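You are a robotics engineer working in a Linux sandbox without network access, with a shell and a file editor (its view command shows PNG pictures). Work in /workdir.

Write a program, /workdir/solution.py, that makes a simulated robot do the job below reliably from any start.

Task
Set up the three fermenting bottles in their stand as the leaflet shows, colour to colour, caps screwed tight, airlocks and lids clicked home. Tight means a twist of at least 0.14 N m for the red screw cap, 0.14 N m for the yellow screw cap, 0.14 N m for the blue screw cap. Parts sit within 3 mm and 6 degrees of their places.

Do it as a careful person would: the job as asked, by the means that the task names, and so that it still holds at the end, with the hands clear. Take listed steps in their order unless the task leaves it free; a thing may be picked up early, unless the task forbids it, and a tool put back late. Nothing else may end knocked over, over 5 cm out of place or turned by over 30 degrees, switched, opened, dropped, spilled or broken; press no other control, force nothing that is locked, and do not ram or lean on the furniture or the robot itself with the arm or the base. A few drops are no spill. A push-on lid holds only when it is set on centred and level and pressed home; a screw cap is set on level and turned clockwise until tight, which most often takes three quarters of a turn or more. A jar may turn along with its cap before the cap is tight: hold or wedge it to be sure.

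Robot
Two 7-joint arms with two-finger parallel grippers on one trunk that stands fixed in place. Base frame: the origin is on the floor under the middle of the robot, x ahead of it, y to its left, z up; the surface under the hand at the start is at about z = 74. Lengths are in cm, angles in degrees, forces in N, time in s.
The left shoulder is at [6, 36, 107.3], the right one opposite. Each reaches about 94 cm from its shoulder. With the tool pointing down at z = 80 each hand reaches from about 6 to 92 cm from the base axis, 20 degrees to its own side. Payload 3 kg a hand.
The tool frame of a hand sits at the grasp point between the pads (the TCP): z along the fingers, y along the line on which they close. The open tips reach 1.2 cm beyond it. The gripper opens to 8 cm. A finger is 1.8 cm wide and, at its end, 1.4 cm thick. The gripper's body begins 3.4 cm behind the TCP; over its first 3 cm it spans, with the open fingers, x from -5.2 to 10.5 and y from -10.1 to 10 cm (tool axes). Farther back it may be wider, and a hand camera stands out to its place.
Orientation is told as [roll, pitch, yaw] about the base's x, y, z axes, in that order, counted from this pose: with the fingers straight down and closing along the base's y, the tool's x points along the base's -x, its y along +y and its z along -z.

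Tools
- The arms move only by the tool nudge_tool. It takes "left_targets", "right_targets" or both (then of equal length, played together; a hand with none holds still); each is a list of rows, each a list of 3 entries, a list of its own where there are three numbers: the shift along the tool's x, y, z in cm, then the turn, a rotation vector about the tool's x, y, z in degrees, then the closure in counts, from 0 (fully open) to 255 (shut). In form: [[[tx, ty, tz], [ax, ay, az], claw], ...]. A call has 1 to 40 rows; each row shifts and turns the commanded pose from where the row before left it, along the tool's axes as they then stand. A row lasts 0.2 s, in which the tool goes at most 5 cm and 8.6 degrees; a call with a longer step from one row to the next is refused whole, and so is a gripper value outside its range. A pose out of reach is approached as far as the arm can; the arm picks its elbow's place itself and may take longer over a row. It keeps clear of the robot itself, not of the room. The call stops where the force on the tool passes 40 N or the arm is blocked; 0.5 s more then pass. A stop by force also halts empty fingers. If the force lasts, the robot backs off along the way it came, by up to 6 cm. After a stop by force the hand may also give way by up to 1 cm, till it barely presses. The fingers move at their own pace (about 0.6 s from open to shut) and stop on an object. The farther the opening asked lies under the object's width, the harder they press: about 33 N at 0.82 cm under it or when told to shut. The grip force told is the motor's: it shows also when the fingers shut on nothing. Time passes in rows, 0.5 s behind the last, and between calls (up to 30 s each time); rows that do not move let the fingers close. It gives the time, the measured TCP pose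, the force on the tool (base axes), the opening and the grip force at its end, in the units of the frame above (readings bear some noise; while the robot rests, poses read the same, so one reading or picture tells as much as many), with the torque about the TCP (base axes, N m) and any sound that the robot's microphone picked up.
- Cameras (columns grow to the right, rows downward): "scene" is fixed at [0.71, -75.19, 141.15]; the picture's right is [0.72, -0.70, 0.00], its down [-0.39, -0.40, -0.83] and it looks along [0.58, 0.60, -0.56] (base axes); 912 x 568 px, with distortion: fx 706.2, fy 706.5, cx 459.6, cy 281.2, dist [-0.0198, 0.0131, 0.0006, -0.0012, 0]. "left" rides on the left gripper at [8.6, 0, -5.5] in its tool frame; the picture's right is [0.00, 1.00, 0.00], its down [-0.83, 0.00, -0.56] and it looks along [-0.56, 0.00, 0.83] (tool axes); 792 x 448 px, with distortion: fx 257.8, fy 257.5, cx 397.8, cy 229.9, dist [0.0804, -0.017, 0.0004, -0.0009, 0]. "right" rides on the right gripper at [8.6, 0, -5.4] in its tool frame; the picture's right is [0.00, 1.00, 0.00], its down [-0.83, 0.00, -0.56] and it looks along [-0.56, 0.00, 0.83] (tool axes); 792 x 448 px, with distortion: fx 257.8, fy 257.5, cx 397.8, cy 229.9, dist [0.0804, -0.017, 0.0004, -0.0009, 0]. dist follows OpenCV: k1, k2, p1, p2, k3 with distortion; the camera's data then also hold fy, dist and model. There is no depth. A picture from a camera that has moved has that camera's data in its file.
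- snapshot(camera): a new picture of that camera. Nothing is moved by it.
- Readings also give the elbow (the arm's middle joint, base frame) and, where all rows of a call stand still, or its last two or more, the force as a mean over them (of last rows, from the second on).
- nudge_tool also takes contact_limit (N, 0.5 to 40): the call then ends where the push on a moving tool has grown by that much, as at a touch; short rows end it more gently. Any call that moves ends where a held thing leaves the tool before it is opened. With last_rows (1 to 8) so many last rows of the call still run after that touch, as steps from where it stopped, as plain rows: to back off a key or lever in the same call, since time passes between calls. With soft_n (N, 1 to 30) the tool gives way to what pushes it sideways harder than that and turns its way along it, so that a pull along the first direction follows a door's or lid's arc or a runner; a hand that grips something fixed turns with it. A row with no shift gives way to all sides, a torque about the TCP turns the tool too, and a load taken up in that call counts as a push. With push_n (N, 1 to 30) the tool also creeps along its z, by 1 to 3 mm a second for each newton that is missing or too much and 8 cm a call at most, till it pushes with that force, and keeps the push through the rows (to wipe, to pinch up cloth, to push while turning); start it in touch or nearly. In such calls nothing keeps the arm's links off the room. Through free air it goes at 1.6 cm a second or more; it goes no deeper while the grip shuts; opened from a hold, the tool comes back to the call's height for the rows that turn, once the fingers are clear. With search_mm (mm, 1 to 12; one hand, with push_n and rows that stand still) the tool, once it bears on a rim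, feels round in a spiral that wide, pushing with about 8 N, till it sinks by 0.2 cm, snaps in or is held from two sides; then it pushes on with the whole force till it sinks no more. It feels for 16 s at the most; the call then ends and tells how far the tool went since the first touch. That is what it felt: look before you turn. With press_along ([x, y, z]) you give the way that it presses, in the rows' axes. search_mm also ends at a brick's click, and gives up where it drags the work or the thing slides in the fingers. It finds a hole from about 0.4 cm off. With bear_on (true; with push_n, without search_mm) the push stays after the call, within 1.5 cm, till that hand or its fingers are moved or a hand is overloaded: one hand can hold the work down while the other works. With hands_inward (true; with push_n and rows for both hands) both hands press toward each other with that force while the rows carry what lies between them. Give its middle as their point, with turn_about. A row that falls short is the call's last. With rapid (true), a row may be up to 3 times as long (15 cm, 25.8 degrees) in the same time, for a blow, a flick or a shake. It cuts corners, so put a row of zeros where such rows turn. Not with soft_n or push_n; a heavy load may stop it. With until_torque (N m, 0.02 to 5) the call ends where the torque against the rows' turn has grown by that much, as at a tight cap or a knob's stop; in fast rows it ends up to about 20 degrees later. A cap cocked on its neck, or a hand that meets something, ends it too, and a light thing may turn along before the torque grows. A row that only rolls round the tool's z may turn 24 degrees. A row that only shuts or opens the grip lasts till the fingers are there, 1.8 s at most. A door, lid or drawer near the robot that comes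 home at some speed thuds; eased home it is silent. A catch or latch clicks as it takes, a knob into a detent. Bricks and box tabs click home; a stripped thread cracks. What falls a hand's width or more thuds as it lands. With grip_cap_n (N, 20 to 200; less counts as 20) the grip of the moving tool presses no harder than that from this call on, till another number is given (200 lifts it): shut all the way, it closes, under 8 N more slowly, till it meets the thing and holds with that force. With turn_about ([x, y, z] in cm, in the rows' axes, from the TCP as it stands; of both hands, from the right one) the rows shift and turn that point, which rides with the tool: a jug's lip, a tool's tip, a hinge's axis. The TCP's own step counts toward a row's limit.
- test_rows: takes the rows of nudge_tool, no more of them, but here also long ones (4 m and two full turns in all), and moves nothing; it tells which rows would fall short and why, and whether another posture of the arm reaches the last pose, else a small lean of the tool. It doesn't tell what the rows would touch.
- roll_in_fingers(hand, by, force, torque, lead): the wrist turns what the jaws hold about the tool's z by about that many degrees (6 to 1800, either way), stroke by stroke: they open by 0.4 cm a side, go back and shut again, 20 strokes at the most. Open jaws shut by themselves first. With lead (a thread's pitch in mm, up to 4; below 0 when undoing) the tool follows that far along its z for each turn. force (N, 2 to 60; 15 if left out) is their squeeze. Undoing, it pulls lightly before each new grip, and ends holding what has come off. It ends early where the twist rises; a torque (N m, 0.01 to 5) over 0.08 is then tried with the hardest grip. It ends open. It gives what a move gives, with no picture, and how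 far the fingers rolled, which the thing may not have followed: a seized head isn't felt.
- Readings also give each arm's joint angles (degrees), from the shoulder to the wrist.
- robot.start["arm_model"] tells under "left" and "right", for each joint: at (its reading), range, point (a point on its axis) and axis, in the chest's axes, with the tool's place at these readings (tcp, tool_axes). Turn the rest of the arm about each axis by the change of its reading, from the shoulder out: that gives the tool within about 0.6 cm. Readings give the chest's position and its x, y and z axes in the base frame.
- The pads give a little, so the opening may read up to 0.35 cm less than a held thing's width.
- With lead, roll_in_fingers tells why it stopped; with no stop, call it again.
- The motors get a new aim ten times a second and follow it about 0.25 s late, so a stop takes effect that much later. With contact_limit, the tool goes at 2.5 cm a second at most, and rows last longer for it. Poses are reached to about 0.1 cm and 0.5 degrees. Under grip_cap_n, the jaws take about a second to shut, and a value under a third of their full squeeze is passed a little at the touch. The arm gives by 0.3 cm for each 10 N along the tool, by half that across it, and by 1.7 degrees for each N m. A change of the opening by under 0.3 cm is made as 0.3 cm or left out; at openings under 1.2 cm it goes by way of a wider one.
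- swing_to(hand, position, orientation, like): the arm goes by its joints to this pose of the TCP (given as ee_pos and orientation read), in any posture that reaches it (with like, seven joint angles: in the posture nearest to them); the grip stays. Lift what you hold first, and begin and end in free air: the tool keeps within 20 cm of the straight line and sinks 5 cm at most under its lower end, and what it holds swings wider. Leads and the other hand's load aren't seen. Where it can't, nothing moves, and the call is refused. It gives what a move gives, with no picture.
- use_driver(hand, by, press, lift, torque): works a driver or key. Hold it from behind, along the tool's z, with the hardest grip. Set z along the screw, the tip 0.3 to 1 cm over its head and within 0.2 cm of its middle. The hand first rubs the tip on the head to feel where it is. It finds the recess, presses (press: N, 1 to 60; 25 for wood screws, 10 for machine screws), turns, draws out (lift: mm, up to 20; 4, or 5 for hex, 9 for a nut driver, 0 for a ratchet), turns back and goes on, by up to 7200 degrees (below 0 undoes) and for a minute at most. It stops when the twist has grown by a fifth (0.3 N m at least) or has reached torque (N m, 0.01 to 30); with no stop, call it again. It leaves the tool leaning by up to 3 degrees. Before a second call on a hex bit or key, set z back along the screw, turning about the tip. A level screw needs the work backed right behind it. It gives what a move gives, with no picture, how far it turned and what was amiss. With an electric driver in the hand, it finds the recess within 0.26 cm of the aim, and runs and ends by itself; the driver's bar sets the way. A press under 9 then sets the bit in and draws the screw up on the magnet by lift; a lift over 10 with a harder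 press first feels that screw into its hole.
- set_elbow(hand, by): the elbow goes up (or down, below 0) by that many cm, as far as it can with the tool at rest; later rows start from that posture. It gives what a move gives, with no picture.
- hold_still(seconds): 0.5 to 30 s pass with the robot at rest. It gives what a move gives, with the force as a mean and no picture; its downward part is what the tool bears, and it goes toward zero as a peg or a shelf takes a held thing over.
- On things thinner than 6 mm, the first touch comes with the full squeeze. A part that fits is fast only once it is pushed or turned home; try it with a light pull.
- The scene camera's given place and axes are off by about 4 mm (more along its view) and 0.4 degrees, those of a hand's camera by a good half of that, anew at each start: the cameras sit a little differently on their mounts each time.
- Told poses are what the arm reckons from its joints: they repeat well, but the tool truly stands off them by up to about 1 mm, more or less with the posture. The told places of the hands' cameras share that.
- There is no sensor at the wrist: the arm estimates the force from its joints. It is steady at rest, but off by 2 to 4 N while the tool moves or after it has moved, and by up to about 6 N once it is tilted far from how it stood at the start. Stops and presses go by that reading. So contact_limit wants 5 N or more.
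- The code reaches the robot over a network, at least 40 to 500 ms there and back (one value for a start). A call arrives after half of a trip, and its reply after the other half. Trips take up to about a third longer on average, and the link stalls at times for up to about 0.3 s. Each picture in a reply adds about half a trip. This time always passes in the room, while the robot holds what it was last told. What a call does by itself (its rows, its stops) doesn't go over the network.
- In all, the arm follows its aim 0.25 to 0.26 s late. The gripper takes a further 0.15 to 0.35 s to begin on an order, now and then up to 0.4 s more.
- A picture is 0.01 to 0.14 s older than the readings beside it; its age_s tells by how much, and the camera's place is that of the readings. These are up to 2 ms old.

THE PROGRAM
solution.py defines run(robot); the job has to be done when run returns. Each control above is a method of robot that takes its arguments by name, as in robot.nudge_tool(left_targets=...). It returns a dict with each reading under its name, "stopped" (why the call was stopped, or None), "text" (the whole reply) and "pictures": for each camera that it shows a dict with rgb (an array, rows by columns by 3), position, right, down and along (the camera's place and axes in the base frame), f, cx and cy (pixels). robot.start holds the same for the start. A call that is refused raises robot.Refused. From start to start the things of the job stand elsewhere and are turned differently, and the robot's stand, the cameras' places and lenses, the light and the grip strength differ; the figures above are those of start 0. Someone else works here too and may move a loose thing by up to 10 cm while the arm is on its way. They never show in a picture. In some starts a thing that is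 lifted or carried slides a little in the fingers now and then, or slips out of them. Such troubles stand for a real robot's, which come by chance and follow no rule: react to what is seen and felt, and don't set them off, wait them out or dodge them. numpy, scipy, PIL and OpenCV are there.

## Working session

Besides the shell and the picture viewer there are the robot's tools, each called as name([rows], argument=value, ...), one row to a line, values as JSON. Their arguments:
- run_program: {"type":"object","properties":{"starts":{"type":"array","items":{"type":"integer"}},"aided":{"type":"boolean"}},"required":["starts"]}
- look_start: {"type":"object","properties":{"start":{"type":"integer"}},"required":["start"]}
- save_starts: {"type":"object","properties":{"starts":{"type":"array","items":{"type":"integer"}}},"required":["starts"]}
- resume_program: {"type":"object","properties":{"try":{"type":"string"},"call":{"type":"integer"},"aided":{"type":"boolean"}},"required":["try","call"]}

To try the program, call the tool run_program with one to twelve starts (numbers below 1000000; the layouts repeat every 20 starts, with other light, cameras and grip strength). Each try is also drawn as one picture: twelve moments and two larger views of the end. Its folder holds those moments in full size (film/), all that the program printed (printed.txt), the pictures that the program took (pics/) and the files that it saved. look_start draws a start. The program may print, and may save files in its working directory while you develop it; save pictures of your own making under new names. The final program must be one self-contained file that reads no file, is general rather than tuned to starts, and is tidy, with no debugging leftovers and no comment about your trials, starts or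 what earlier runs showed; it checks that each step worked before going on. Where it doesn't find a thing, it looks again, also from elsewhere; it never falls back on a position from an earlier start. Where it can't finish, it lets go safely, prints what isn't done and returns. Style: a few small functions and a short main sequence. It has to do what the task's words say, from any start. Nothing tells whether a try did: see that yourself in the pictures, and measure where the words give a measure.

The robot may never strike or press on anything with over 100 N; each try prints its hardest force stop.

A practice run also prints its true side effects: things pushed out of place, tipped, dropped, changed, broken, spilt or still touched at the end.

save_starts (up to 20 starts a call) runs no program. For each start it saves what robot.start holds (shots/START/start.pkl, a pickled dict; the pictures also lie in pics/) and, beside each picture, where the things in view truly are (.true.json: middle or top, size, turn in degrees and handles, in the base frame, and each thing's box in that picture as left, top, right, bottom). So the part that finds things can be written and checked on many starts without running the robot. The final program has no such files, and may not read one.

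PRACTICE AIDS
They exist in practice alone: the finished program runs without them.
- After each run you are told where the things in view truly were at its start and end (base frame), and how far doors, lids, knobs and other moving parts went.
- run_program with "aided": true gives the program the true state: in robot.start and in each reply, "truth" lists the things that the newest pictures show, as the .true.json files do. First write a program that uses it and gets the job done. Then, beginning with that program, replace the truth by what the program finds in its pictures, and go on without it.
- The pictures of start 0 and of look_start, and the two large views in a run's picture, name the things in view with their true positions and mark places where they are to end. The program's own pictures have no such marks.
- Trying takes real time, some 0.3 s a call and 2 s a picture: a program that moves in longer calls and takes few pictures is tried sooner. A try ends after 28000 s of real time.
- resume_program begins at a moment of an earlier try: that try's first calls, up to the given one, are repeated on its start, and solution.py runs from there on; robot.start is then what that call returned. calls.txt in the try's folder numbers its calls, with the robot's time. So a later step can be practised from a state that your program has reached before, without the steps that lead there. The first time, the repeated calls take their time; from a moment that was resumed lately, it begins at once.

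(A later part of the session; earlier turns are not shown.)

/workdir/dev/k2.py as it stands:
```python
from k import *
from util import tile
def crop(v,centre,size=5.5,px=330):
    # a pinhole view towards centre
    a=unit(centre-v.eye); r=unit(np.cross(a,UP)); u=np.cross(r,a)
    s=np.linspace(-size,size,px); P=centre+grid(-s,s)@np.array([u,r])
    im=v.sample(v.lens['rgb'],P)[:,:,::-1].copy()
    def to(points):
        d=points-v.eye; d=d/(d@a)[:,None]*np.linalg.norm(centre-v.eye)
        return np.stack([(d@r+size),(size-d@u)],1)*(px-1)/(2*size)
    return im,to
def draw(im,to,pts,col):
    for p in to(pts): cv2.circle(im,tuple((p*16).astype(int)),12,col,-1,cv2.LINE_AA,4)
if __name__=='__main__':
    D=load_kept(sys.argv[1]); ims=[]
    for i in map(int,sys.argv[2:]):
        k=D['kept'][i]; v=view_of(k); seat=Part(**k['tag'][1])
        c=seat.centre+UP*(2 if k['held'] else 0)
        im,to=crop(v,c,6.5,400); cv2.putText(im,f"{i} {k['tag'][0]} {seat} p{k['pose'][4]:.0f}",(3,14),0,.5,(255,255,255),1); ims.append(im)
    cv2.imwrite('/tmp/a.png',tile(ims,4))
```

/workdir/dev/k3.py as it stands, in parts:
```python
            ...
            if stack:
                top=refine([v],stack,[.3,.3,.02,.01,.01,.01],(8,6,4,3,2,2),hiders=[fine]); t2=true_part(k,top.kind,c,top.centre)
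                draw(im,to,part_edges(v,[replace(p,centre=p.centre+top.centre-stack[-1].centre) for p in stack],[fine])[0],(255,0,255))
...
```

```bash
cd /workdir/dev && sed -i 's/\[.3,.3,.02,.01,.01,.01\]/[.25,.25,.15,.01,.01,.01]/' k3.py && export OMP_NUM_THREADS=1 && python k3.py airlock && python k3.py ring,cap,bell,lid,bottle | cut -c1-230
```

```text
47 86 yellow airlock p-78 sc 0.82 moved [-0.17  0.01 -0.08] tilt 0.4 | true tilt 0 err before [-0.05 -0.03  0.12] after [-0.02 -0.07 -0.06] || top sc 0.49 before [ 0.25 -0.07  0.  ] after [0.08 0.04 0.06]
47 101 red airlock p78 sc 0.80 moved [0.03 0.08 0.01] tilt 1.0 | true tilt 1 err before [ 0.05 -0.06  0.03] after [ 0.12 -0.03 -0.  ] || top sc 0.73 before [ 0.14 -0.07  0.  ] after [ 0.1  -0.05 -0.05]
47 107 blue airlock p-78 sc 0.83 moved [-0.04  0.09 -0.02] tilt 0.6 || top sc 0.20 before [-14.74 -46.37 -10.8 ] after [-14.87 -46.36 -10.75]
47 120 blue airlock p-70 sc 0.45 moved [ 0.19  0.06 -0.01] tilt 11.5 || top sc 0.32 before [-14.74 -46.37 -10.8 ] after [-14.86 -46.53 -10.79]
47 133 blue airlock p-70 sc 0.46 moved [0.21 0.08 0.01] tilt 12.1 || top sc 0.22 before [-14.74 -46.37 -10.8 ] after [-14.69 -46.35 -10.8 ]
58 105 red airlock p78 sc 0.85 moved [ 0.05 -0.04  0.03] tilt 0.4 | true tilt 0 err before [-0.01  0.11  0.  ] after [-0.07  0.11 -0.04] || top sc 0.85 before [0.08 0.11 0.  ] after [-0.07  0.02  0.01]
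58 109 blue airlock p-78 sc 0.86 moved [0.01 0.01 0.08] tilt 0.3 || top sc 0.29
58 122 blue airlock p-78 sc 0.83 moved [0.04 0.   0.05] tilt 0.5 || top sc 0.32
58 135 blue airlock p-78 sc 0.85 moved [0.06 0.04 0.12] tilt 0.3 || top sc 0.31
40 98 red airlock p-78 sc 0.81 moved [0.14 0.05 0.14] tilt 0.2 | true tilt 0 err before [-0.12  0.06 -0.43] after [-0.21  0.14 -0.27] || top sc 0.36 before [10.29 -4.54 -7.8 ] after [10.24 -4.62 -7.86]
40 111 red airlock p-78 sc 0.81 moved [0.24 0.07 0.02] tilt 0.8 | true tilt 1 err before [-0.09  0.19 -0.43] after [-0.14  0.14 -0.19] || top sc 0.38 before [10.29 -4.54 -7.8 ] after [10.26 -4.54 -7.88]
40 124 blue airlock p-70 sc 0.83 moved [-0.1  -0.04  0.02] tilt 0.5 || top sc 0.58
47 24 yellow bottle p0 sc 0.84 moved [-0.01  0.   -0.1 ] tilt 0.4 | true tilt 0 err before [ 0.09 -0.1  -0.01] after [ 0.09 -0.09 -0.11]
47 28 red bottle p-0 sc 0.72 moved [0.04 0.02 0.16] tilt 3.6 | true tilt 0 err before [ 0.05  0.08 -0.12] after [0.04 0.03 0.04]
47 32 blue bottle p-12 sc 0.80 moved [ 0.04  0.07 -0.01] tilt 0.7 | true tilt 0 err before [ 0.05  0.02 -0.1 ] after [ 0.02 -0.06 -0.1 ]
47 36 yellow ring p0 sc 0.88 moved [0.03 0.01 0.28] tilt 0.5 | true tilt 0 err before [ 0.02 -0.05 -0.29] after [ 0.02 -0.08 -0.01] || top sc 0.77 before [ 0.05 -0.07  0.  ] after [ 0.01 -0.06 -0.06]
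47 40 red ring p-0 sc 0.78 moved [0.04 0.03 0.01] tilt 0.8 | true tilt 0 err before [0.05 0.06 0.04] after [0.03 0.02 0.05] || top sc 0.57 before [0.14 0.03 0.  ] after [ 0.15 -0.24  0.06]
47 44 blue ring p-12 sc 0.86 moved [-0.03  0.06  0.04] tilt 0.3 | true tilt 0 err before [ 0.08  0.01 -0.02] after [0.01 0.01 0.01] || top sc 0.85 before [0.06 0.03 0.  ] after [ 0.02 -0.04 -0.08]
47 48 yellow cap p0 sc 0.76 moved [-0.05  0.02  0.01] tilt 0.9 | true tilt 0 err before [-0.   -0.09 -0.03] after [-0.02 -0.03 -0.02] || top sc 0.79 before [ 0.05 -0.07  0.  ] after [ 0.05 -0.02  0.06]
47 54 red cap p0 sc 0.76 moved [0.02 0.04 0.03] tilt 1.3 | true tilt 0 err before [ 0.05 -0.02 -0.03] after [ 0.   -0.03 -0.  ] || top sc 0.76 before [0.14 0.03 0.  ] after [ 0.05 -0.02  0.  ]
47 60 blue cap p-12 sc 0.70 moved [ 0.    0.07 -0.03] tilt 0.6 || top sc 0.85 before [ 0.06 -0.07  0.  ] after [-0.   -0.09 -0.03]
47 146 white bell p-0 sc 0.89 moved [-0.08  0.02 -0.03] tilt 1.4 | true tilt 0 err before [ 0.1   0.02 -0.01] after [ 0.09 -0.07 -0.04] || top sc 0.83 before [ 0.14 -0.07  0.  ] after [ 0.06 -0.09  0.01]
47 150 red lid p-0 sc 0.62 moved [ 0.06  0.03 -0.11] tilt 2.6 | true tilt 0 err before [ 0.01 -0.03  0.01] after [ 0.05  0.01 -0.1 ] || top sc 0.80 before [0.04 0.03 0.  ] after [-0.03  0.02 -0.01]
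58 22 yellow bottle p-0 sc 0.76 moved [ 0.11  0.09 -0.1 ] tilt 0.6 | true tilt 0 err before [0.01 0.09 0.01] after [-0.07 -0.04 -0.09]
58 26 red bottle p0 sc 0.87 moved [0.1  0.04 0.02] tilt 3.8 | true tilt 0 err before [-0.01  0.06 -0.  ] after [-0.01 -0.05  0.02]
58 30 blue bottle p0 sc 0.96 moved [ 0.16  0.09 -0.01] tilt 3.4 | true tilt 0 err before [ 0.08  0.13 -0.  ] after [ 0.02 -0.04 -0.01]
58 34 yellow ring p0 sc 0.91 moved [ 0.07  0.04 -0.02] tilt 0.4 | true tilt 0 err before [-0.    0.09  0.01] after [ 0.    0.01 -0.01] || top sc 0.74 before [-0.    0.11  0.  ] after [-0.07  0.06 -0.09]
58 38 red ring p12 sc 0.77 moved [-0.09  0.05 -0.03] tilt 0.7 | true tilt 0 err before [ 0.03 -0.01  0.05] after [-0.07  0.03  0.04] || top sc 0.76 before [-0.02  0.01  0.  ] after [ 0.04 -0.14  0.06]
58 42 blue ring p0 sc 0.90 moved [ 0.06  0.1  -0.07] tilt 0.4 | true tilt 0 err before [0.01 0.11 0.04] after [-0.04  0.01 -0.03] || top sc 0.76 before [0.02 0.1  0.  ] after [-0.04  0.01 -0.12]
58 46 yellow cap p0 sc 0.82 moved [0.07 0.1  0.01] tilt 0.9 | true tilt 0 err before [ 0.   -0.   -0.08] after [-0.08 -0.09 -0.08] || top sc 0.85 before [-0.    0.11  0.  ] after [-0.05  0.04  0.03]
58 52 red cap p-0 sc 0.84 moved [ 0.   -0.06  0.03] tilt 1.1 | true tilt 0 err before [-0.01  0.01  0.02] after [-0.07  0.01  0.05] || top sc 0.71 before [0.08 0.01 0.  ] after [-0.05  0.01  0.05]
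58 69 blue cap p-0 sc 0.81 moved [-0.    0.07  0.05] tilt 0.9 || top sc 0.86 before [0.02 0.1  0.  ] after [-0.08 -0.03 -0.05]
58 148 white bell p-0 sc 0.86 moved [-0.07 -0.03 -0.03] tilt 1.9 | true tilt 0 err before [-0.04  0.11  0.03] after [-0.07  0.04  0.  ] || top sc 0.83 before [0.08 0.11 0.  ] after [-0.08 -0.05  0.04]
58 152 red lid p0 sc 0.86 moved [ 0.15 -0.04 -0.08] tilt 0.6 | true tilt 0 err before [ 0.02 -0.05  0.04] after [-0.01  0.1  -0.04] || top sc 0.82 before [-0.02  0.01  0.  ] after [-0.2 -0.1 -0. ]
40 22 yellow bottle p0 sc 0.81 moved [ 0.11  0.07 -0.09] tilt 2.0 | true tilt 0 err before [-0.09  0.21  0.05] after [-0.14  0.09 -0.04]
40 26 red bottle p-0 sc 0.67 moved [0.   0.   0.13] tilt 4.3 | true tilt 0 err before [-0.15  0.26 -0.01] after [-0.15  0.26  0.12]
40 30 blue bottle p-0 sc 0.86 moved [ 0.08  0.05 -0.06] tilt 2.3 | true tilt 0 err before [-0.08  0.21 -0.03] after [-0.12  0.13 -0.09]
40 64 red ring p-0 sc 0.79 moved [ 0.02  0.04 -0.02] tilt 1.0 | true tilt 0 err before [-0.16  0.23 -0.02] after [-0.19  0.19 -0.04] || top sc 0.66 before [-0.11  0.26  0.  ] after [-0.1   0.04  0.02]
40 68 blue ring p0 sc 0.89 moved [-0.01  0.08  0.09] tilt 1.0 | true tilt 0 err before [-0.02  0.18 -0.06] after [-0.1   0.2   0.03] || top sc 0.87 before [-0.07  0.1   0.  ] after [-0.15  0.15 -0.08]
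40 72 red cap p-0 sc 0.74 moved [ 0.    0.06 -0.02] tilt 1.0 | true tilt 0 err before [-0.1   0.23 -0.01] after [-0.15  0.2  -0.03] || top sc 0.62 before [-0.11  0.26  0.  ] after [-0.14  0.14 -0.09]
40 78 blue cap p-0 sc 0.80 moved [0.04 0.09 0.01] tilt 0.9 || top sc 0.87 before [-0.17  0.    0.  ] after [-0.24  0.11 -0.06]
40 128 white bell p-0 sc 0.92 moved [ 0.02 -0.07 -0.02] tilt 1.4 | true tilt 0 err before [-0.05  0.07 -0.  ] after [-0.11  0.11 -0.02] || top sc 0.85
40 132 blue lid p-0 sc 0.94 moved [-0.01 -0.02  0.03] tilt 1.1 || top sc 0.82 before [ 0.03 -0.1   0.  ] after [-0.06 -0.14 -0.06]
```

View /tmp/a.png

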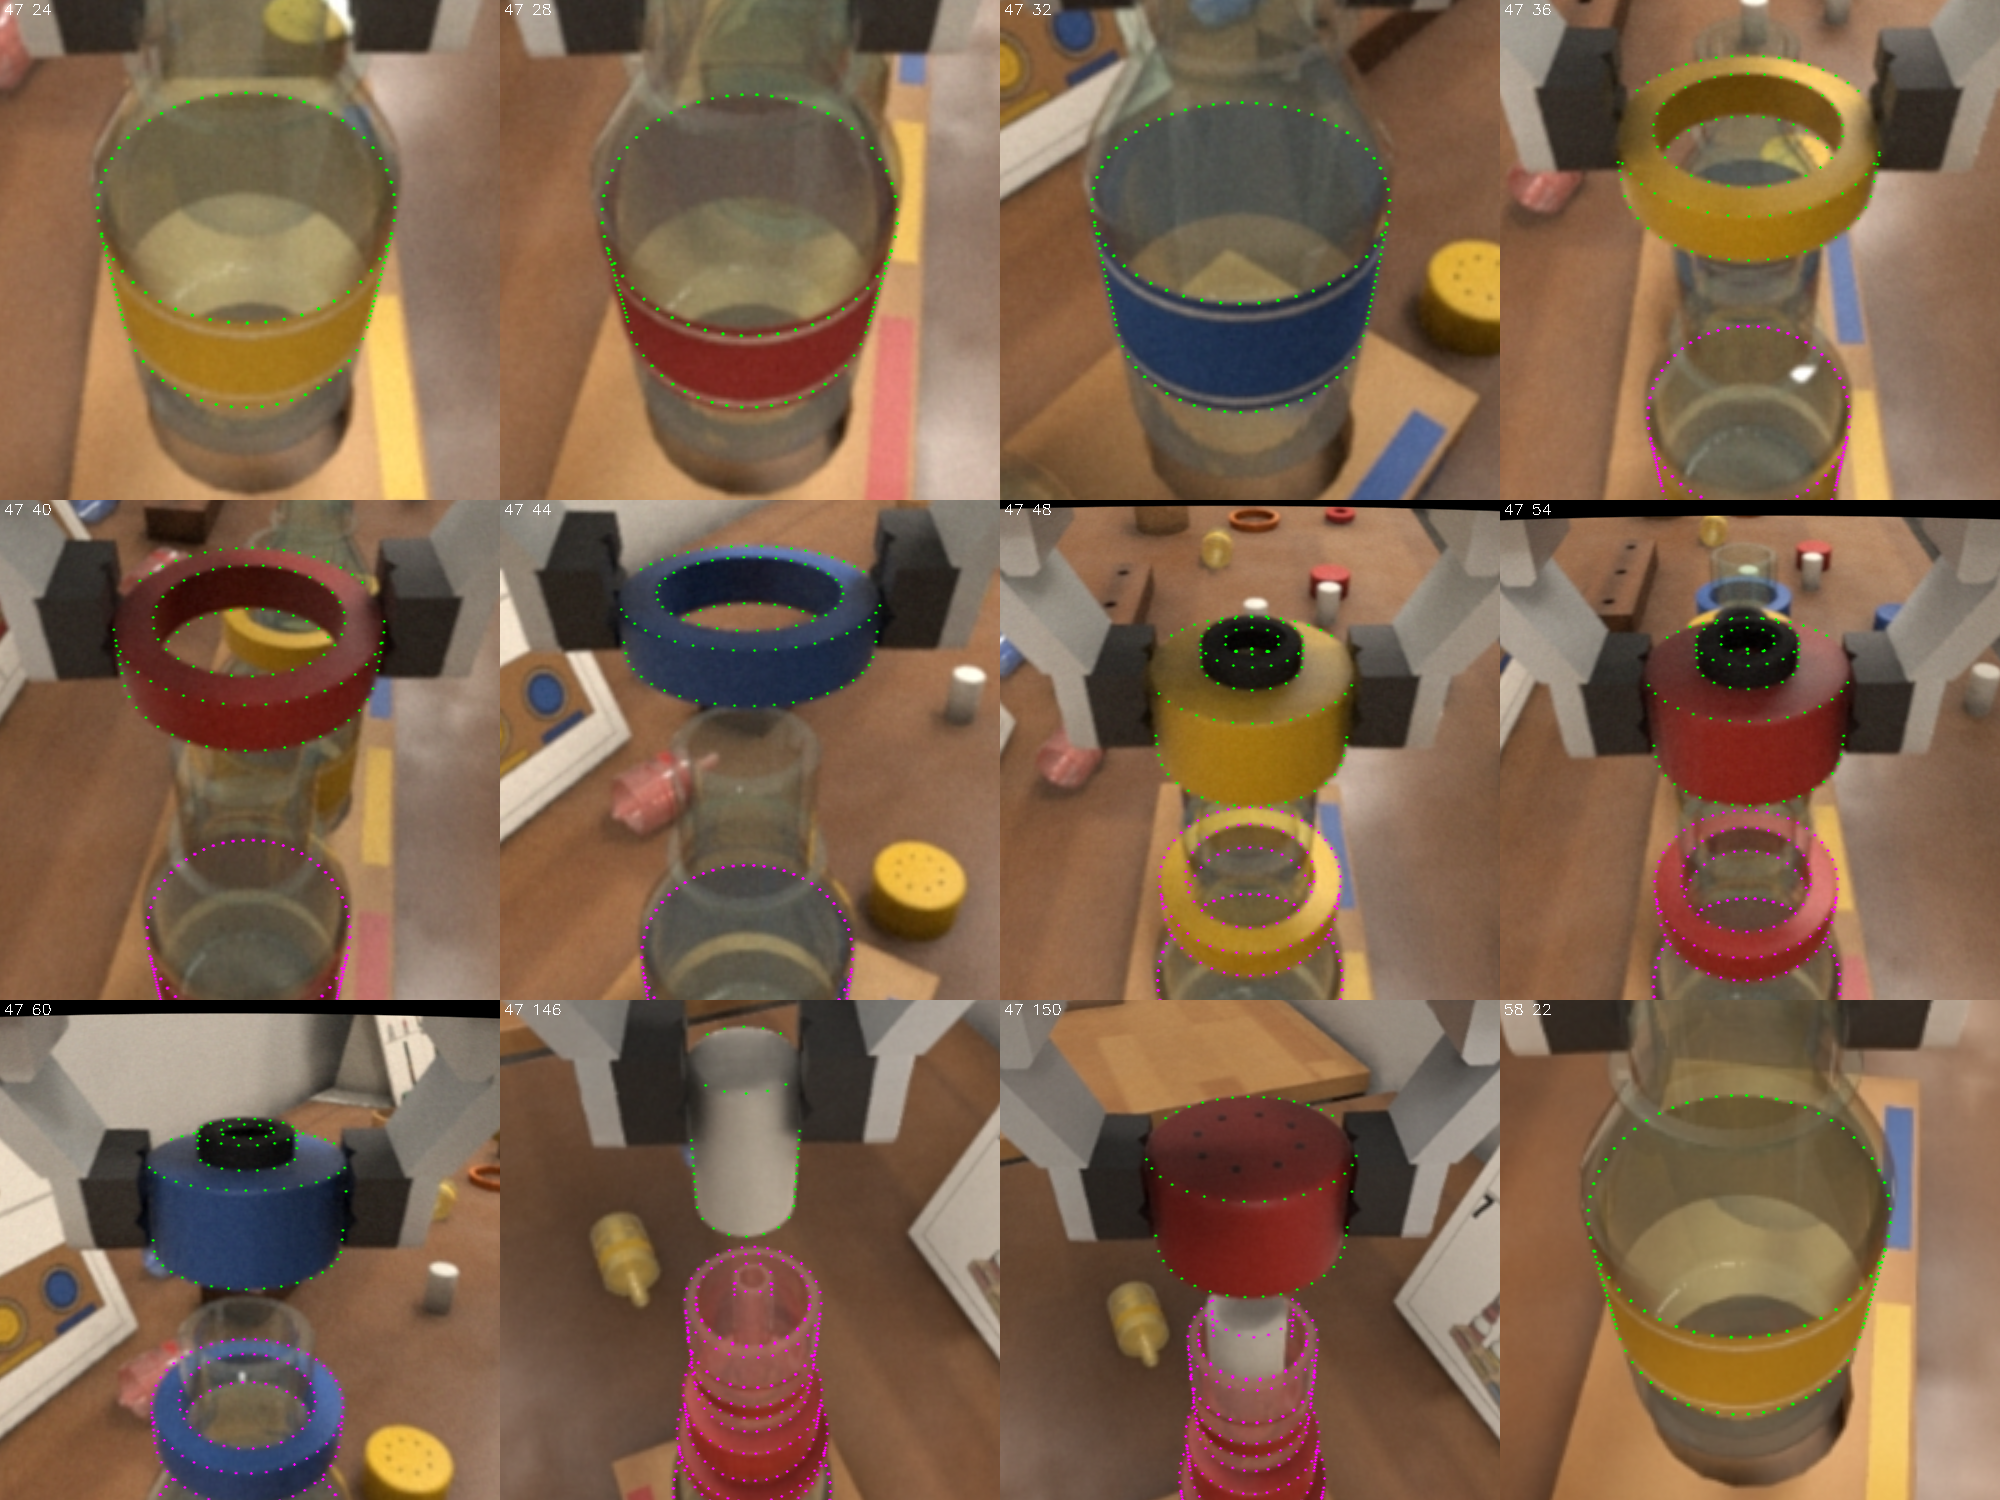

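```bash
cd /workdir && grep -E "^SHIFT|^FETCH|^FAILED|   test" runs/015_start40/log.txt | sed -n 1,200p | cut -c1-260 | awk '/airlock/||/test/' | head -50
```

```text
   test right [ 45.02  13.87  85.3    0.     0.   100.  ] row 3, 4, 5 (row 3: the arm would meet the other arm; short by 18.4 cm and 28.0 degrees; another posture of the arm reaches the last pose)
   test right [45.02 13.87 85.3   0.    0.   90.  ] row 3, 4, 5 (row 3: the arm would meet the other arm; short by 17.4 cm and 24.0 degrees; another posture of the arm reaches the last pose)
   test right [45.02 13.87 85.3   0.    0.   80.  ] row 3, 4, 5 (row 3: the arm would meet the other arm; short by 16.7 cm and 21.0 degrees; another posture of the arm reaches the last pose)
   test right [45.02 13.87 85.3   0.    0.   70.  ] row 3, 4, 5 (row 3: the arm would meet the other arm; short by 16.8 cm and 18.0 degrees; another posture of the arm reaches the last pose)
   test right [45.02 13.87 85.3   0.    0.   60.  ] row 3, 4, 5 (row 3: the arm would meet the other arm; short by 16.7 cm and 16.0 degrees; another posture of the arm reaches the last pose)
   test right [45.02 13.87 85.3   0.    0.   50.  ] row 3, 4, 5 (row 3: the arm would meet the other arm; short by 16.5 cm and 13.0 degrees; another posture of the arm reaches the last pose)
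   test right [45.02 13.87 85.3   0.    0.   40.  ] row 3, 4, 5 (row 3: the arm would meet the other arm; short by 16.4 cm and 11.0 degrees; another posture of the arm reaches the last pose)
   test right [ 63.57   8.38  90.5    0.    78.   140.  ] row 3, 4, 5, 6 (row 3: the arm would meet the other arm; short by 15.2 cm and 38.0 degrees; no clear posture reaches the last pose from here; it does with the tool turned by [2.0, -2.0, 15.0] degrees 
   test right [ 63.56   8.37  90.5    0.    78.   150.  ] row 3, 4, 5, 6 (row 3: the arm would meet the other arm; short by 15.2 cm and 41.0 degrees; no clear posture reaches the last pose from here; it does with the tool turned by [3.0, -2.0, 15.0] degrees 
   test right [ 63.55   8.35  90.5    0.    78.   170.  ] row 3, 4, 5, 6, 7 (row 3: the arm would meet the other arm; short by 4.8 cm and 14.0 degrees; another posture of the arm reaches the last pose)
   test right [ 63.55   8.33  90.5    0.    78.   190.  ] row 3, 4, 5, 6, 7 (row 3: the arm would meet the other arm; short by 4.6 cm and 15.0 degrees; another posture of the arm reaches the last pose)
   test right [ 63.57   8.39  90.5    0.    78.   130.  ] row 3, 4, 5, 6 (row 3: the arm would meet the other arm; short by 15.1 cm and 36.0 degrees; no clear posture reaches the last pose from here; it does with the tool turned by [12.0, 10.0, 0.0] degrees 
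   test right [ 63.57   8.3   90.5    0.    78.   220.  ] row 3, 4, 5, 6, 7 (row 3: the arm would meet the other arm; short by 5.1 cm and 19.0 degrees; no clear posture reaches the last pose from here; it does with the tool turned by [8.0, -7.0, 10.0] degree
   test right [ 63.58   8.29  90.5    0.    78.   240.  ] row 4, 5, 6, 7, 8 (row 4: the arm would meet the other arm; short by 11.7 cm and 47.0 degrees; another posture of the arm reaches the last pose)
   test right [ 63.51   8.43  90.5    0.    70.   140.  ] row 3, 4, 5, 6 (row 3: the arm would meet the other arm; short by 14.4 cm and 36.0 degrees; no clear posture reaches the last pose from here; it does with the tool turned by [-4.0, -10.0, 10.0] degree
   test right [ 63.5    8.41  90.5    0.    70.   150.  ] row 3, 4, 5, 6 (row 3: the arm would meet the other arm; short by 14.4 cm and 38.0 degrees; no clear posture reaches the last pose from here; it does with the tool turned by [4.0, -3.0, 14.0] degrees 
   test right [ 63.53   8.44  90.5    0.    70.   130.  ] row 3, 4, 5, 6 (row 3: the arm would meet the other arm; short by 14.4 cm and 34.0 degrees; another posture of the arm reaches the last pose)
   test right [ 63.48   8.34  90.5    0.    70.   180.  ] row 3, 4, 5, 6, 7 (row 3: the arm would meet the other arm; short by 3.9 cm and 12.0 degrees; no clear posture reaches the last pose from here; it does with the tool turned by [4.0, -11.0, 10.0] degre
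   test right [ 63.49   8.29  90.5    0.    70.   200.  ] row 3, 4, 5, 6, 7 (row 3: the arm would meet the other arm; short by 4.3 cm and 15.0 degrees; another posture of the arm reaches the last pose)
   test right [ 63.51   8.25  90.5    0.    70.   220.  ] row 3, 4, 5, 6, 7 (row 3: the arm would meet the other arm; short by 4.6 cm and 17.0 degrees; no clear posture reaches the last pose from here; it does with the tool turned by [-4.0, -3.0, -14.0] degr
   test right [ 63.55   8.22  90.5    0.    70.   240.  ] row 4, 5, 6, 7, 8 (row 4: the arm would meet the other arm; short by 11.2 cm and 45.0 degrees; another posture of the arm reaches the last pose)
   test right [ 63.52   8.18  90.5    0.   -62.    60.  ] row 3, 4, 5 (row 3: the arm would meet the other arm; short by 26.5 cm and 37.0 degrees; another posture of the arm reaches the last pose)
   test right [ 63.5   8.2  90.5   0.  -62.   50. ] row 3, 4, 5 (row 3: the arm would meet the other arm; short by 26.8 cm and 34.0 degrees; no clear posture reaches the last pose from here; it does with the tool turned by [-5.0, -5.0, -13.0] degrees a
   test right [ 63.46   8.25  90.5    0.   -62.    30.  ] row 3, 4, 5 (row 3: the arm would meet the other arm; short by 29.6 cm and 32.0 degrees; another posture of the arm reaches the last pose)
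   test right [ 63.43   8.31  90.5    0.   -62.    10.  ] row 3, 4, 5 (row 3: the arm would meet the other arm; short by 31.4 cm and 32.0 degrees; no clear posture reaches the last pose from here; it does with the tool turned by [-7.0, -1.0, -13.0] degrees a
   test right [ 63.43   8.34  90.5    0.   -62.     0.  ] row 2, 3, 4, 5 (row 2: the arm would meet the other arm; short by 0.8 cm and 1.0 degrees; no clear posture reaches the last pose from here; it does with the tool turned by [-7.0, 0.0, -13.0] degrees a
   test right [ 63.44   8.4   90.5    0.   -62.   -20.  ] row 2, 3, 4, 5 (row 2: the arm would meet the other arm; short by 2.0 cm and 2.0 degrees; another posture of the arm reaches the last pose)
   test right [ 63.47   8.46  90.5    0.   -62.   -40.  ] row 2, 3, 4, 5 (row 2: the arm would meet the other arm; short by 2.9 cm and 3.0 degrees; another posture of the arm reaches the last pose)
   test right [ 63.49   8.29  90.5    0.   -70.    20.  ] row 3, 4, 5 (row 3: the arm would meet the other arm; short by 30.0 cm and 35.0 degrees; no clear posture reaches the last pose from here; it does with the tool turned by [0.0, 11.0, 10.0] degrees abo
   test right [ 63.48   8.32  90.5    0.   -70.    10.  ] row 3, 4, 5 (row 3: the arm would meet the other arm; short by 31.0 cm and 35.0 degrees; no clear posture reaches the last pose from here; it does with the tool turned by [-5.0, -1.0, -14.0] degrees a
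   test right [ 63.5    8.27  90.5    0.   -70.    30.  ] row 3, 4, 5 (row 3: the arm would meet the other arm; short by 28.9 cm and 36.0 degrees; another posture of the arm reaches the last pose)
   test right [ 63.53   8.24  90.5    0.   -70.    50.  ] row 3, 4, 5 (row 3: the arm would meet the other arm; short by 26.1 cm and 36.0 degrees; no clear posture reaches the last pose from here; it does with the tool turned by [-10.0, 4.0, -10.0] degrees a
   test right [ 63.51   8.25  90.5    0.   -70.    40.  ] row 3, 4, 5 (row 3: the arm would meet the other arm; short by 27.2 cm and 35.0 degrees; no clear posture reaches the last pose from here; it does with the tool turned by [-4.0, 10.0, 10.0] degrees ab
   test right [ 63.5    8.41  90.5    0.   -70.   -30.  ] row 2, 3, 4, 5 (row 2: the arm would meet the other arm; short by 2.4 cm and 3.0 degrees; another posture of the arm reaches the last pose)
   test right [ 63.53   8.44  90.5    0.   -70.   -50.  ] row 2, 3, 4, 5 (row 2: the arm would meet the other arm; short by 3.3 cm and 5.0 degrees; another posture of the arm reaches the last pose)
   test right [ 63.55   8.33  90.5    0.   -78.    10.  ] row 3, 4, 5 (row 3: the arm would meet the other arm; short by 30.6 cm and 39.0 degrees; another posture of the arm reaches the last pose)
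   test right [ 63.56   8.32  90.5    0.   -78.    20.  ] row 3, 4, 5 (row 3: the arm would meet the other arm; short by 29.4 cm and 37.0 degrees; no clear posture reaches the last pose from here; it does with the tool turned by [-3.0, -1.0, -15.0] degrees a
   test right [ 63.55   8.35  90.5    0.   -78.   -10.  ] row 2, 3, 4, 5 (row 2: the arm would meet the other arm; short by 1.0 cm and 1.0 degrees; another posture of the arm reaches the last pose)
   test right [ 63.56   8.37  90.5    0.   -78.   -30.  ] row 2, 3, 4, 5 (row 2: the arm would meet the other arm; short by 2.1 cm and 3.0 degrees; another posture of the arm reaches the last pose)
   test right [ 63.57   8.38  90.5    0.   -78.   -40.  ] row 2, 3, 4, 5 (row 2: the arm would meet the other arm; short by 2.8 cm and 4.0 degrees; another posture of the arm reaches the last pose)
   test right [ 63.57   8.29  90.5    0.   -78.    50.  ] row 3, 4, 5 (row 3: the arm would meet the other arm; short by 25.6 cm and 38.0 degrees; no clear posture reaches the last pose from here; it does with the tool turned by [-7.0, 9.0, 10.0] degrees abo
   test right [ 63.57   8.39  90.5    0.   -78.   -50.  ] row 2, 3, 4, 5 (row 2: the arm would meet the other arm; short by 3.3 cm and 5.0 degrees; another posture of the arm reaches the last pose)
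   test right [ 63.51   8.17  90.5    0.   -54.    60.  ] row 3, 4, 5 (row 3: the arm would meet the other arm; short by 27.1 cm and 35.0 degrees; another posture of the arm reaches the last pose)
   test right [ 63.54   8.15  90.5    0.   -54.    70.  ] row 3, 4, 5 (row 3: the arm would meet the other arm; short by 26.9 cm and 38.0 degrees; no clear posture reaches the last pose from here; it does with the tool turned by [-3.0, -8.0, -12.0] degrees a
   test right [ 63.46   8.21  90.5    0.   -54.    40.  ] row 3, 4, 5 (row 3: the arm would meet the other arm; short by 29.0 cm and 31.0 degrees; no clear posture reaches the last pose from here; it does with the tool turned by [7.0, 6.0, 12.0] degrees abou
   test right [ 63.42   8.27  90.5    0.   -54.    20.  ] row 3, 4, 5 (row 3: the arm would meet the other arm; short by 31.0 cm and 29.0 degrees; no clear posture reaches the last pose from here; it does with the tool turned by [9.0, -8.0, 9.0] degrees abou
   test right [ 63.41   8.34  90.5    0.   -54.     0.  ] row 2, 3, 4, 5 (row 2: the arm would meet the other arm; short by 1.1 cm and 1.0 degrees; no clear posture reaches the last pose from here; it does with the tool turned by [-9.0, 0.0, -12.0] degrees a
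   test right [ 63.42   8.41  90.5    0.   -54.   -20.  ] row 2, 3, 4, 5 (row 2: the arm would meet the other arm; short by 2.1 cm and 2.0 degrees; another posture of the arm reaches the last pose)
   test right [ 63.46   8.47  90.5    0.   -54.   -40.  ] row 2, 3, 4, 5 (row 2: the arm would meet the other arm; short by 3.1 cm and 3.0 degrees; another posture of the arm reaches the last pose)
SHIFT red airlock [ 60.32 -54.96  75.5 ] right [ 59.66 -54.72  75.5    0.     0.   -20.  ] 0.09346628881482108
```

```bash
cd /workdir && grep -n -B12 -A3 "fingers missed" runs/015_start58/log.txt | cut -c1-230; grep -E "^LOOSE" runs/015_start58/log.txt | cut -c1-900 | head -3; cat runs/015_start58/printed.txt | head -30
```

```text
479-   test left [  56.03   -2.52   87.89    0.    -20.   -150.  ] row 3, 4, 5, 6 (row 3: the arm would meet the other arm; short by 10.1 cm and 27.0 degrees; no clear posture reaches the last pose from here)
480-SHIFT blue cap [64.65 33.07 75.15] left [ 64.65  33.07  75.55   0.     0.   -50.  ] 0.006035763141750588
481-   #439 537.4 r [ 55.5   13.38  98.39  -1.9    1.1  -30.5 ] miss [-0.1   0.   -0.61] F [0.6 0.6 0. ] w 4.71    
482-   #440 541.8 r [ 37.92 -49.9  109.62  -0.1    0.4   -0.1 ] miss [-0.08  0.1  -0.38] F [ 0.8  0.3 -0.7] w 4.71    
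483-   #441 542.6 l [ 37.85  49.98 109.91  -0.2    0.     0.2 ] miss [-0.09 -0.01 -0.05] F [ 0.7  1.4 -1. ] w 4.71    
484-   #443 544.7 l [ 59.94  33.    99.    -0.3    0.   -50.1 ] miss [-0.06 -0.07  0.  ] F [-0.4  0.5  0.6] w 4.71    
485-   #444 546.3 l [ 64.63  33.07  81.56   0.1    0.1  -49.9 ] miss [-0.02  0.    0.01] F [ 1.  -0.6 -0.6] w 4.71    
486-   picture 56
487-FIT blue cap moved [-0.52  1.2  -0.  ] scores 0.87 0.93 fine-rough [ 0.05 -0.13 -0.  ] az 0.0 -172.0 ?
488-   #446 547.2 l [ 64.1   34.24  80.57   0.1    0.   -49.9 ] miss [-0.04 -0.03  0.02] F [ 0.5 -0.9  0.9] w 4.71    
489-   #447 550.4 l [ 64.09  34.2   75.43   0.1    0.1  -49.9 ] miss [-0.05 -0.07 -0.12] F [1.2 0.  0.3] w 4.71 c   
490-   #448 551.8 l [ 64.1   34.19  75.44   0.1    0.1  -49.9 ] miss [-0.02 -0.06 -0.07] F [1.3 0.  0.2] w 0.0    
491:FAILED the fingers missed the blue cap
492-   #449 553.0 l [ 64.1   34.19  75.44   0.1    0.1  -49.9 ] miss [-0.02 -0.04 -0.05] F [1.4 0.1 0.1] w 3.01    
493-   #450 554.0 l [ 64.17  34.29  81.45   0.1    0.   -49.8 ] miss [0.07 0.1  0.01] F [ 1.  -0.1 -1.1] w 3.01    
494-   picture 57
LOOSE [('blue lid', [53.3, -39.0, 75.0], np.False_, np.float64(0.96)), ('red lid', [52.8, -48.2, 75.0], np.False_, np.float64(0.96)), ('blue airlock', [52.6, -30.2, 75.5], np.True_, np.float64(0.93)), ('yellow lid', [55.2, -15.1, 75.0], np.False_, np.float64(0.93)), ('white bell', [68.1, -22.3, 75.5], np.False_, np.float64(0.93)), ('red bottle', [72.1, 27.7, 80.3], np.False_, np.float64(0.92)), ('blue ring', [57.4, 39.6, 74.5], np.False_, np.float64(0.9)), ('white bell', [73.7, -44.5, 75.6], np.False_, np.float64(0.91)), ('red ring', [65.5, 12.1, 74.5], np.False_, np.float64(0.9)), ('blue bottle', [67.7, 39.9, 80.3], np.False_, np.float64(0.86)), ('red cap', [42.9, 8.9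, 75.2], np.False_, np.float64(0.85)), ('yellow airlock', [44.3, -17.1, 75.5], np.True_, np.float64(0.85)), ('white bell', [42.5, -6.5, 75.6], np.False_, np.float64(0.83)), ('yellow cap', [57.6, 32.0, 75.1], np.False_, np.f
LOOSE [('blue lid', [53.4, -39.0, 75.0], np.False_, np.float64(0.96)), ('red lid', [52.8, -48.2, 75.0], np.False_, np.float64(0.95)), ('blue airlock', [52.6, -30.2, 75.5], np.True_, np.float64(0.93)), ('white bell', [68.1, -22.3, 75.5], np.False_, np.float64(0.93)), ('yellow lid', [55.2, -15.1, 75.0], np.False_, np.float64(0.92)), ('white bell', [73.7, -44.4, 75.6], np.False_, np.float64(0.91)), ('yellow airlock', [44.3, -17.2, 75.5], np.True_, np.float64(0.85)), ('white bell', [42.5, -6.5, 75.6], np.False_, np.float64(0.84)), ('blue cap', [62.5, 39.3, 75.2], np.False_, np.float64(0.82)), ('red airlock', [75.8, -28.5, 75.5], np.True_, np.float64(0.81))]
LOOSE [('blue lid', [53.3, -39.0, 75.0], np.False_, np.float64(0.95)), ('red lid', [52.8, -48.2, 75.0], np.False_, np.float64(0.96)), ('blue airlock', [52.6, -30.2, 75.5], np.True_, np.float64(0.93)), ('white bell', [68.1, -22.3, 75.5], np.False_, np.float64(0.93)), ('white bell', [73.7, -44.5, 75.5], np.False_, np.float64(0.9)), ('yellow lid', [56.0, -14.6, 75.0], np.False_, np.float64(0.89)), ('red airlock', [75.9, -28.5, 75.5], np.True_, np.float64(0.82)), ('white bell', [43.6, -2.1, 75.6], np.False_, np.float64(0.74))]
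the fingers missed the blue cap; looking again
the left arm did not get where it was sent; looking again
the yellow airlock is not to be seen; looking again
the yellow airlock is not to be seen; looking again
the blue airlock did not click; looking again
the blue airlock did not click; looking again
the blue airlock did not click; looking again
{'red': 6, 'yellow': 3, 'blue': 3}
```

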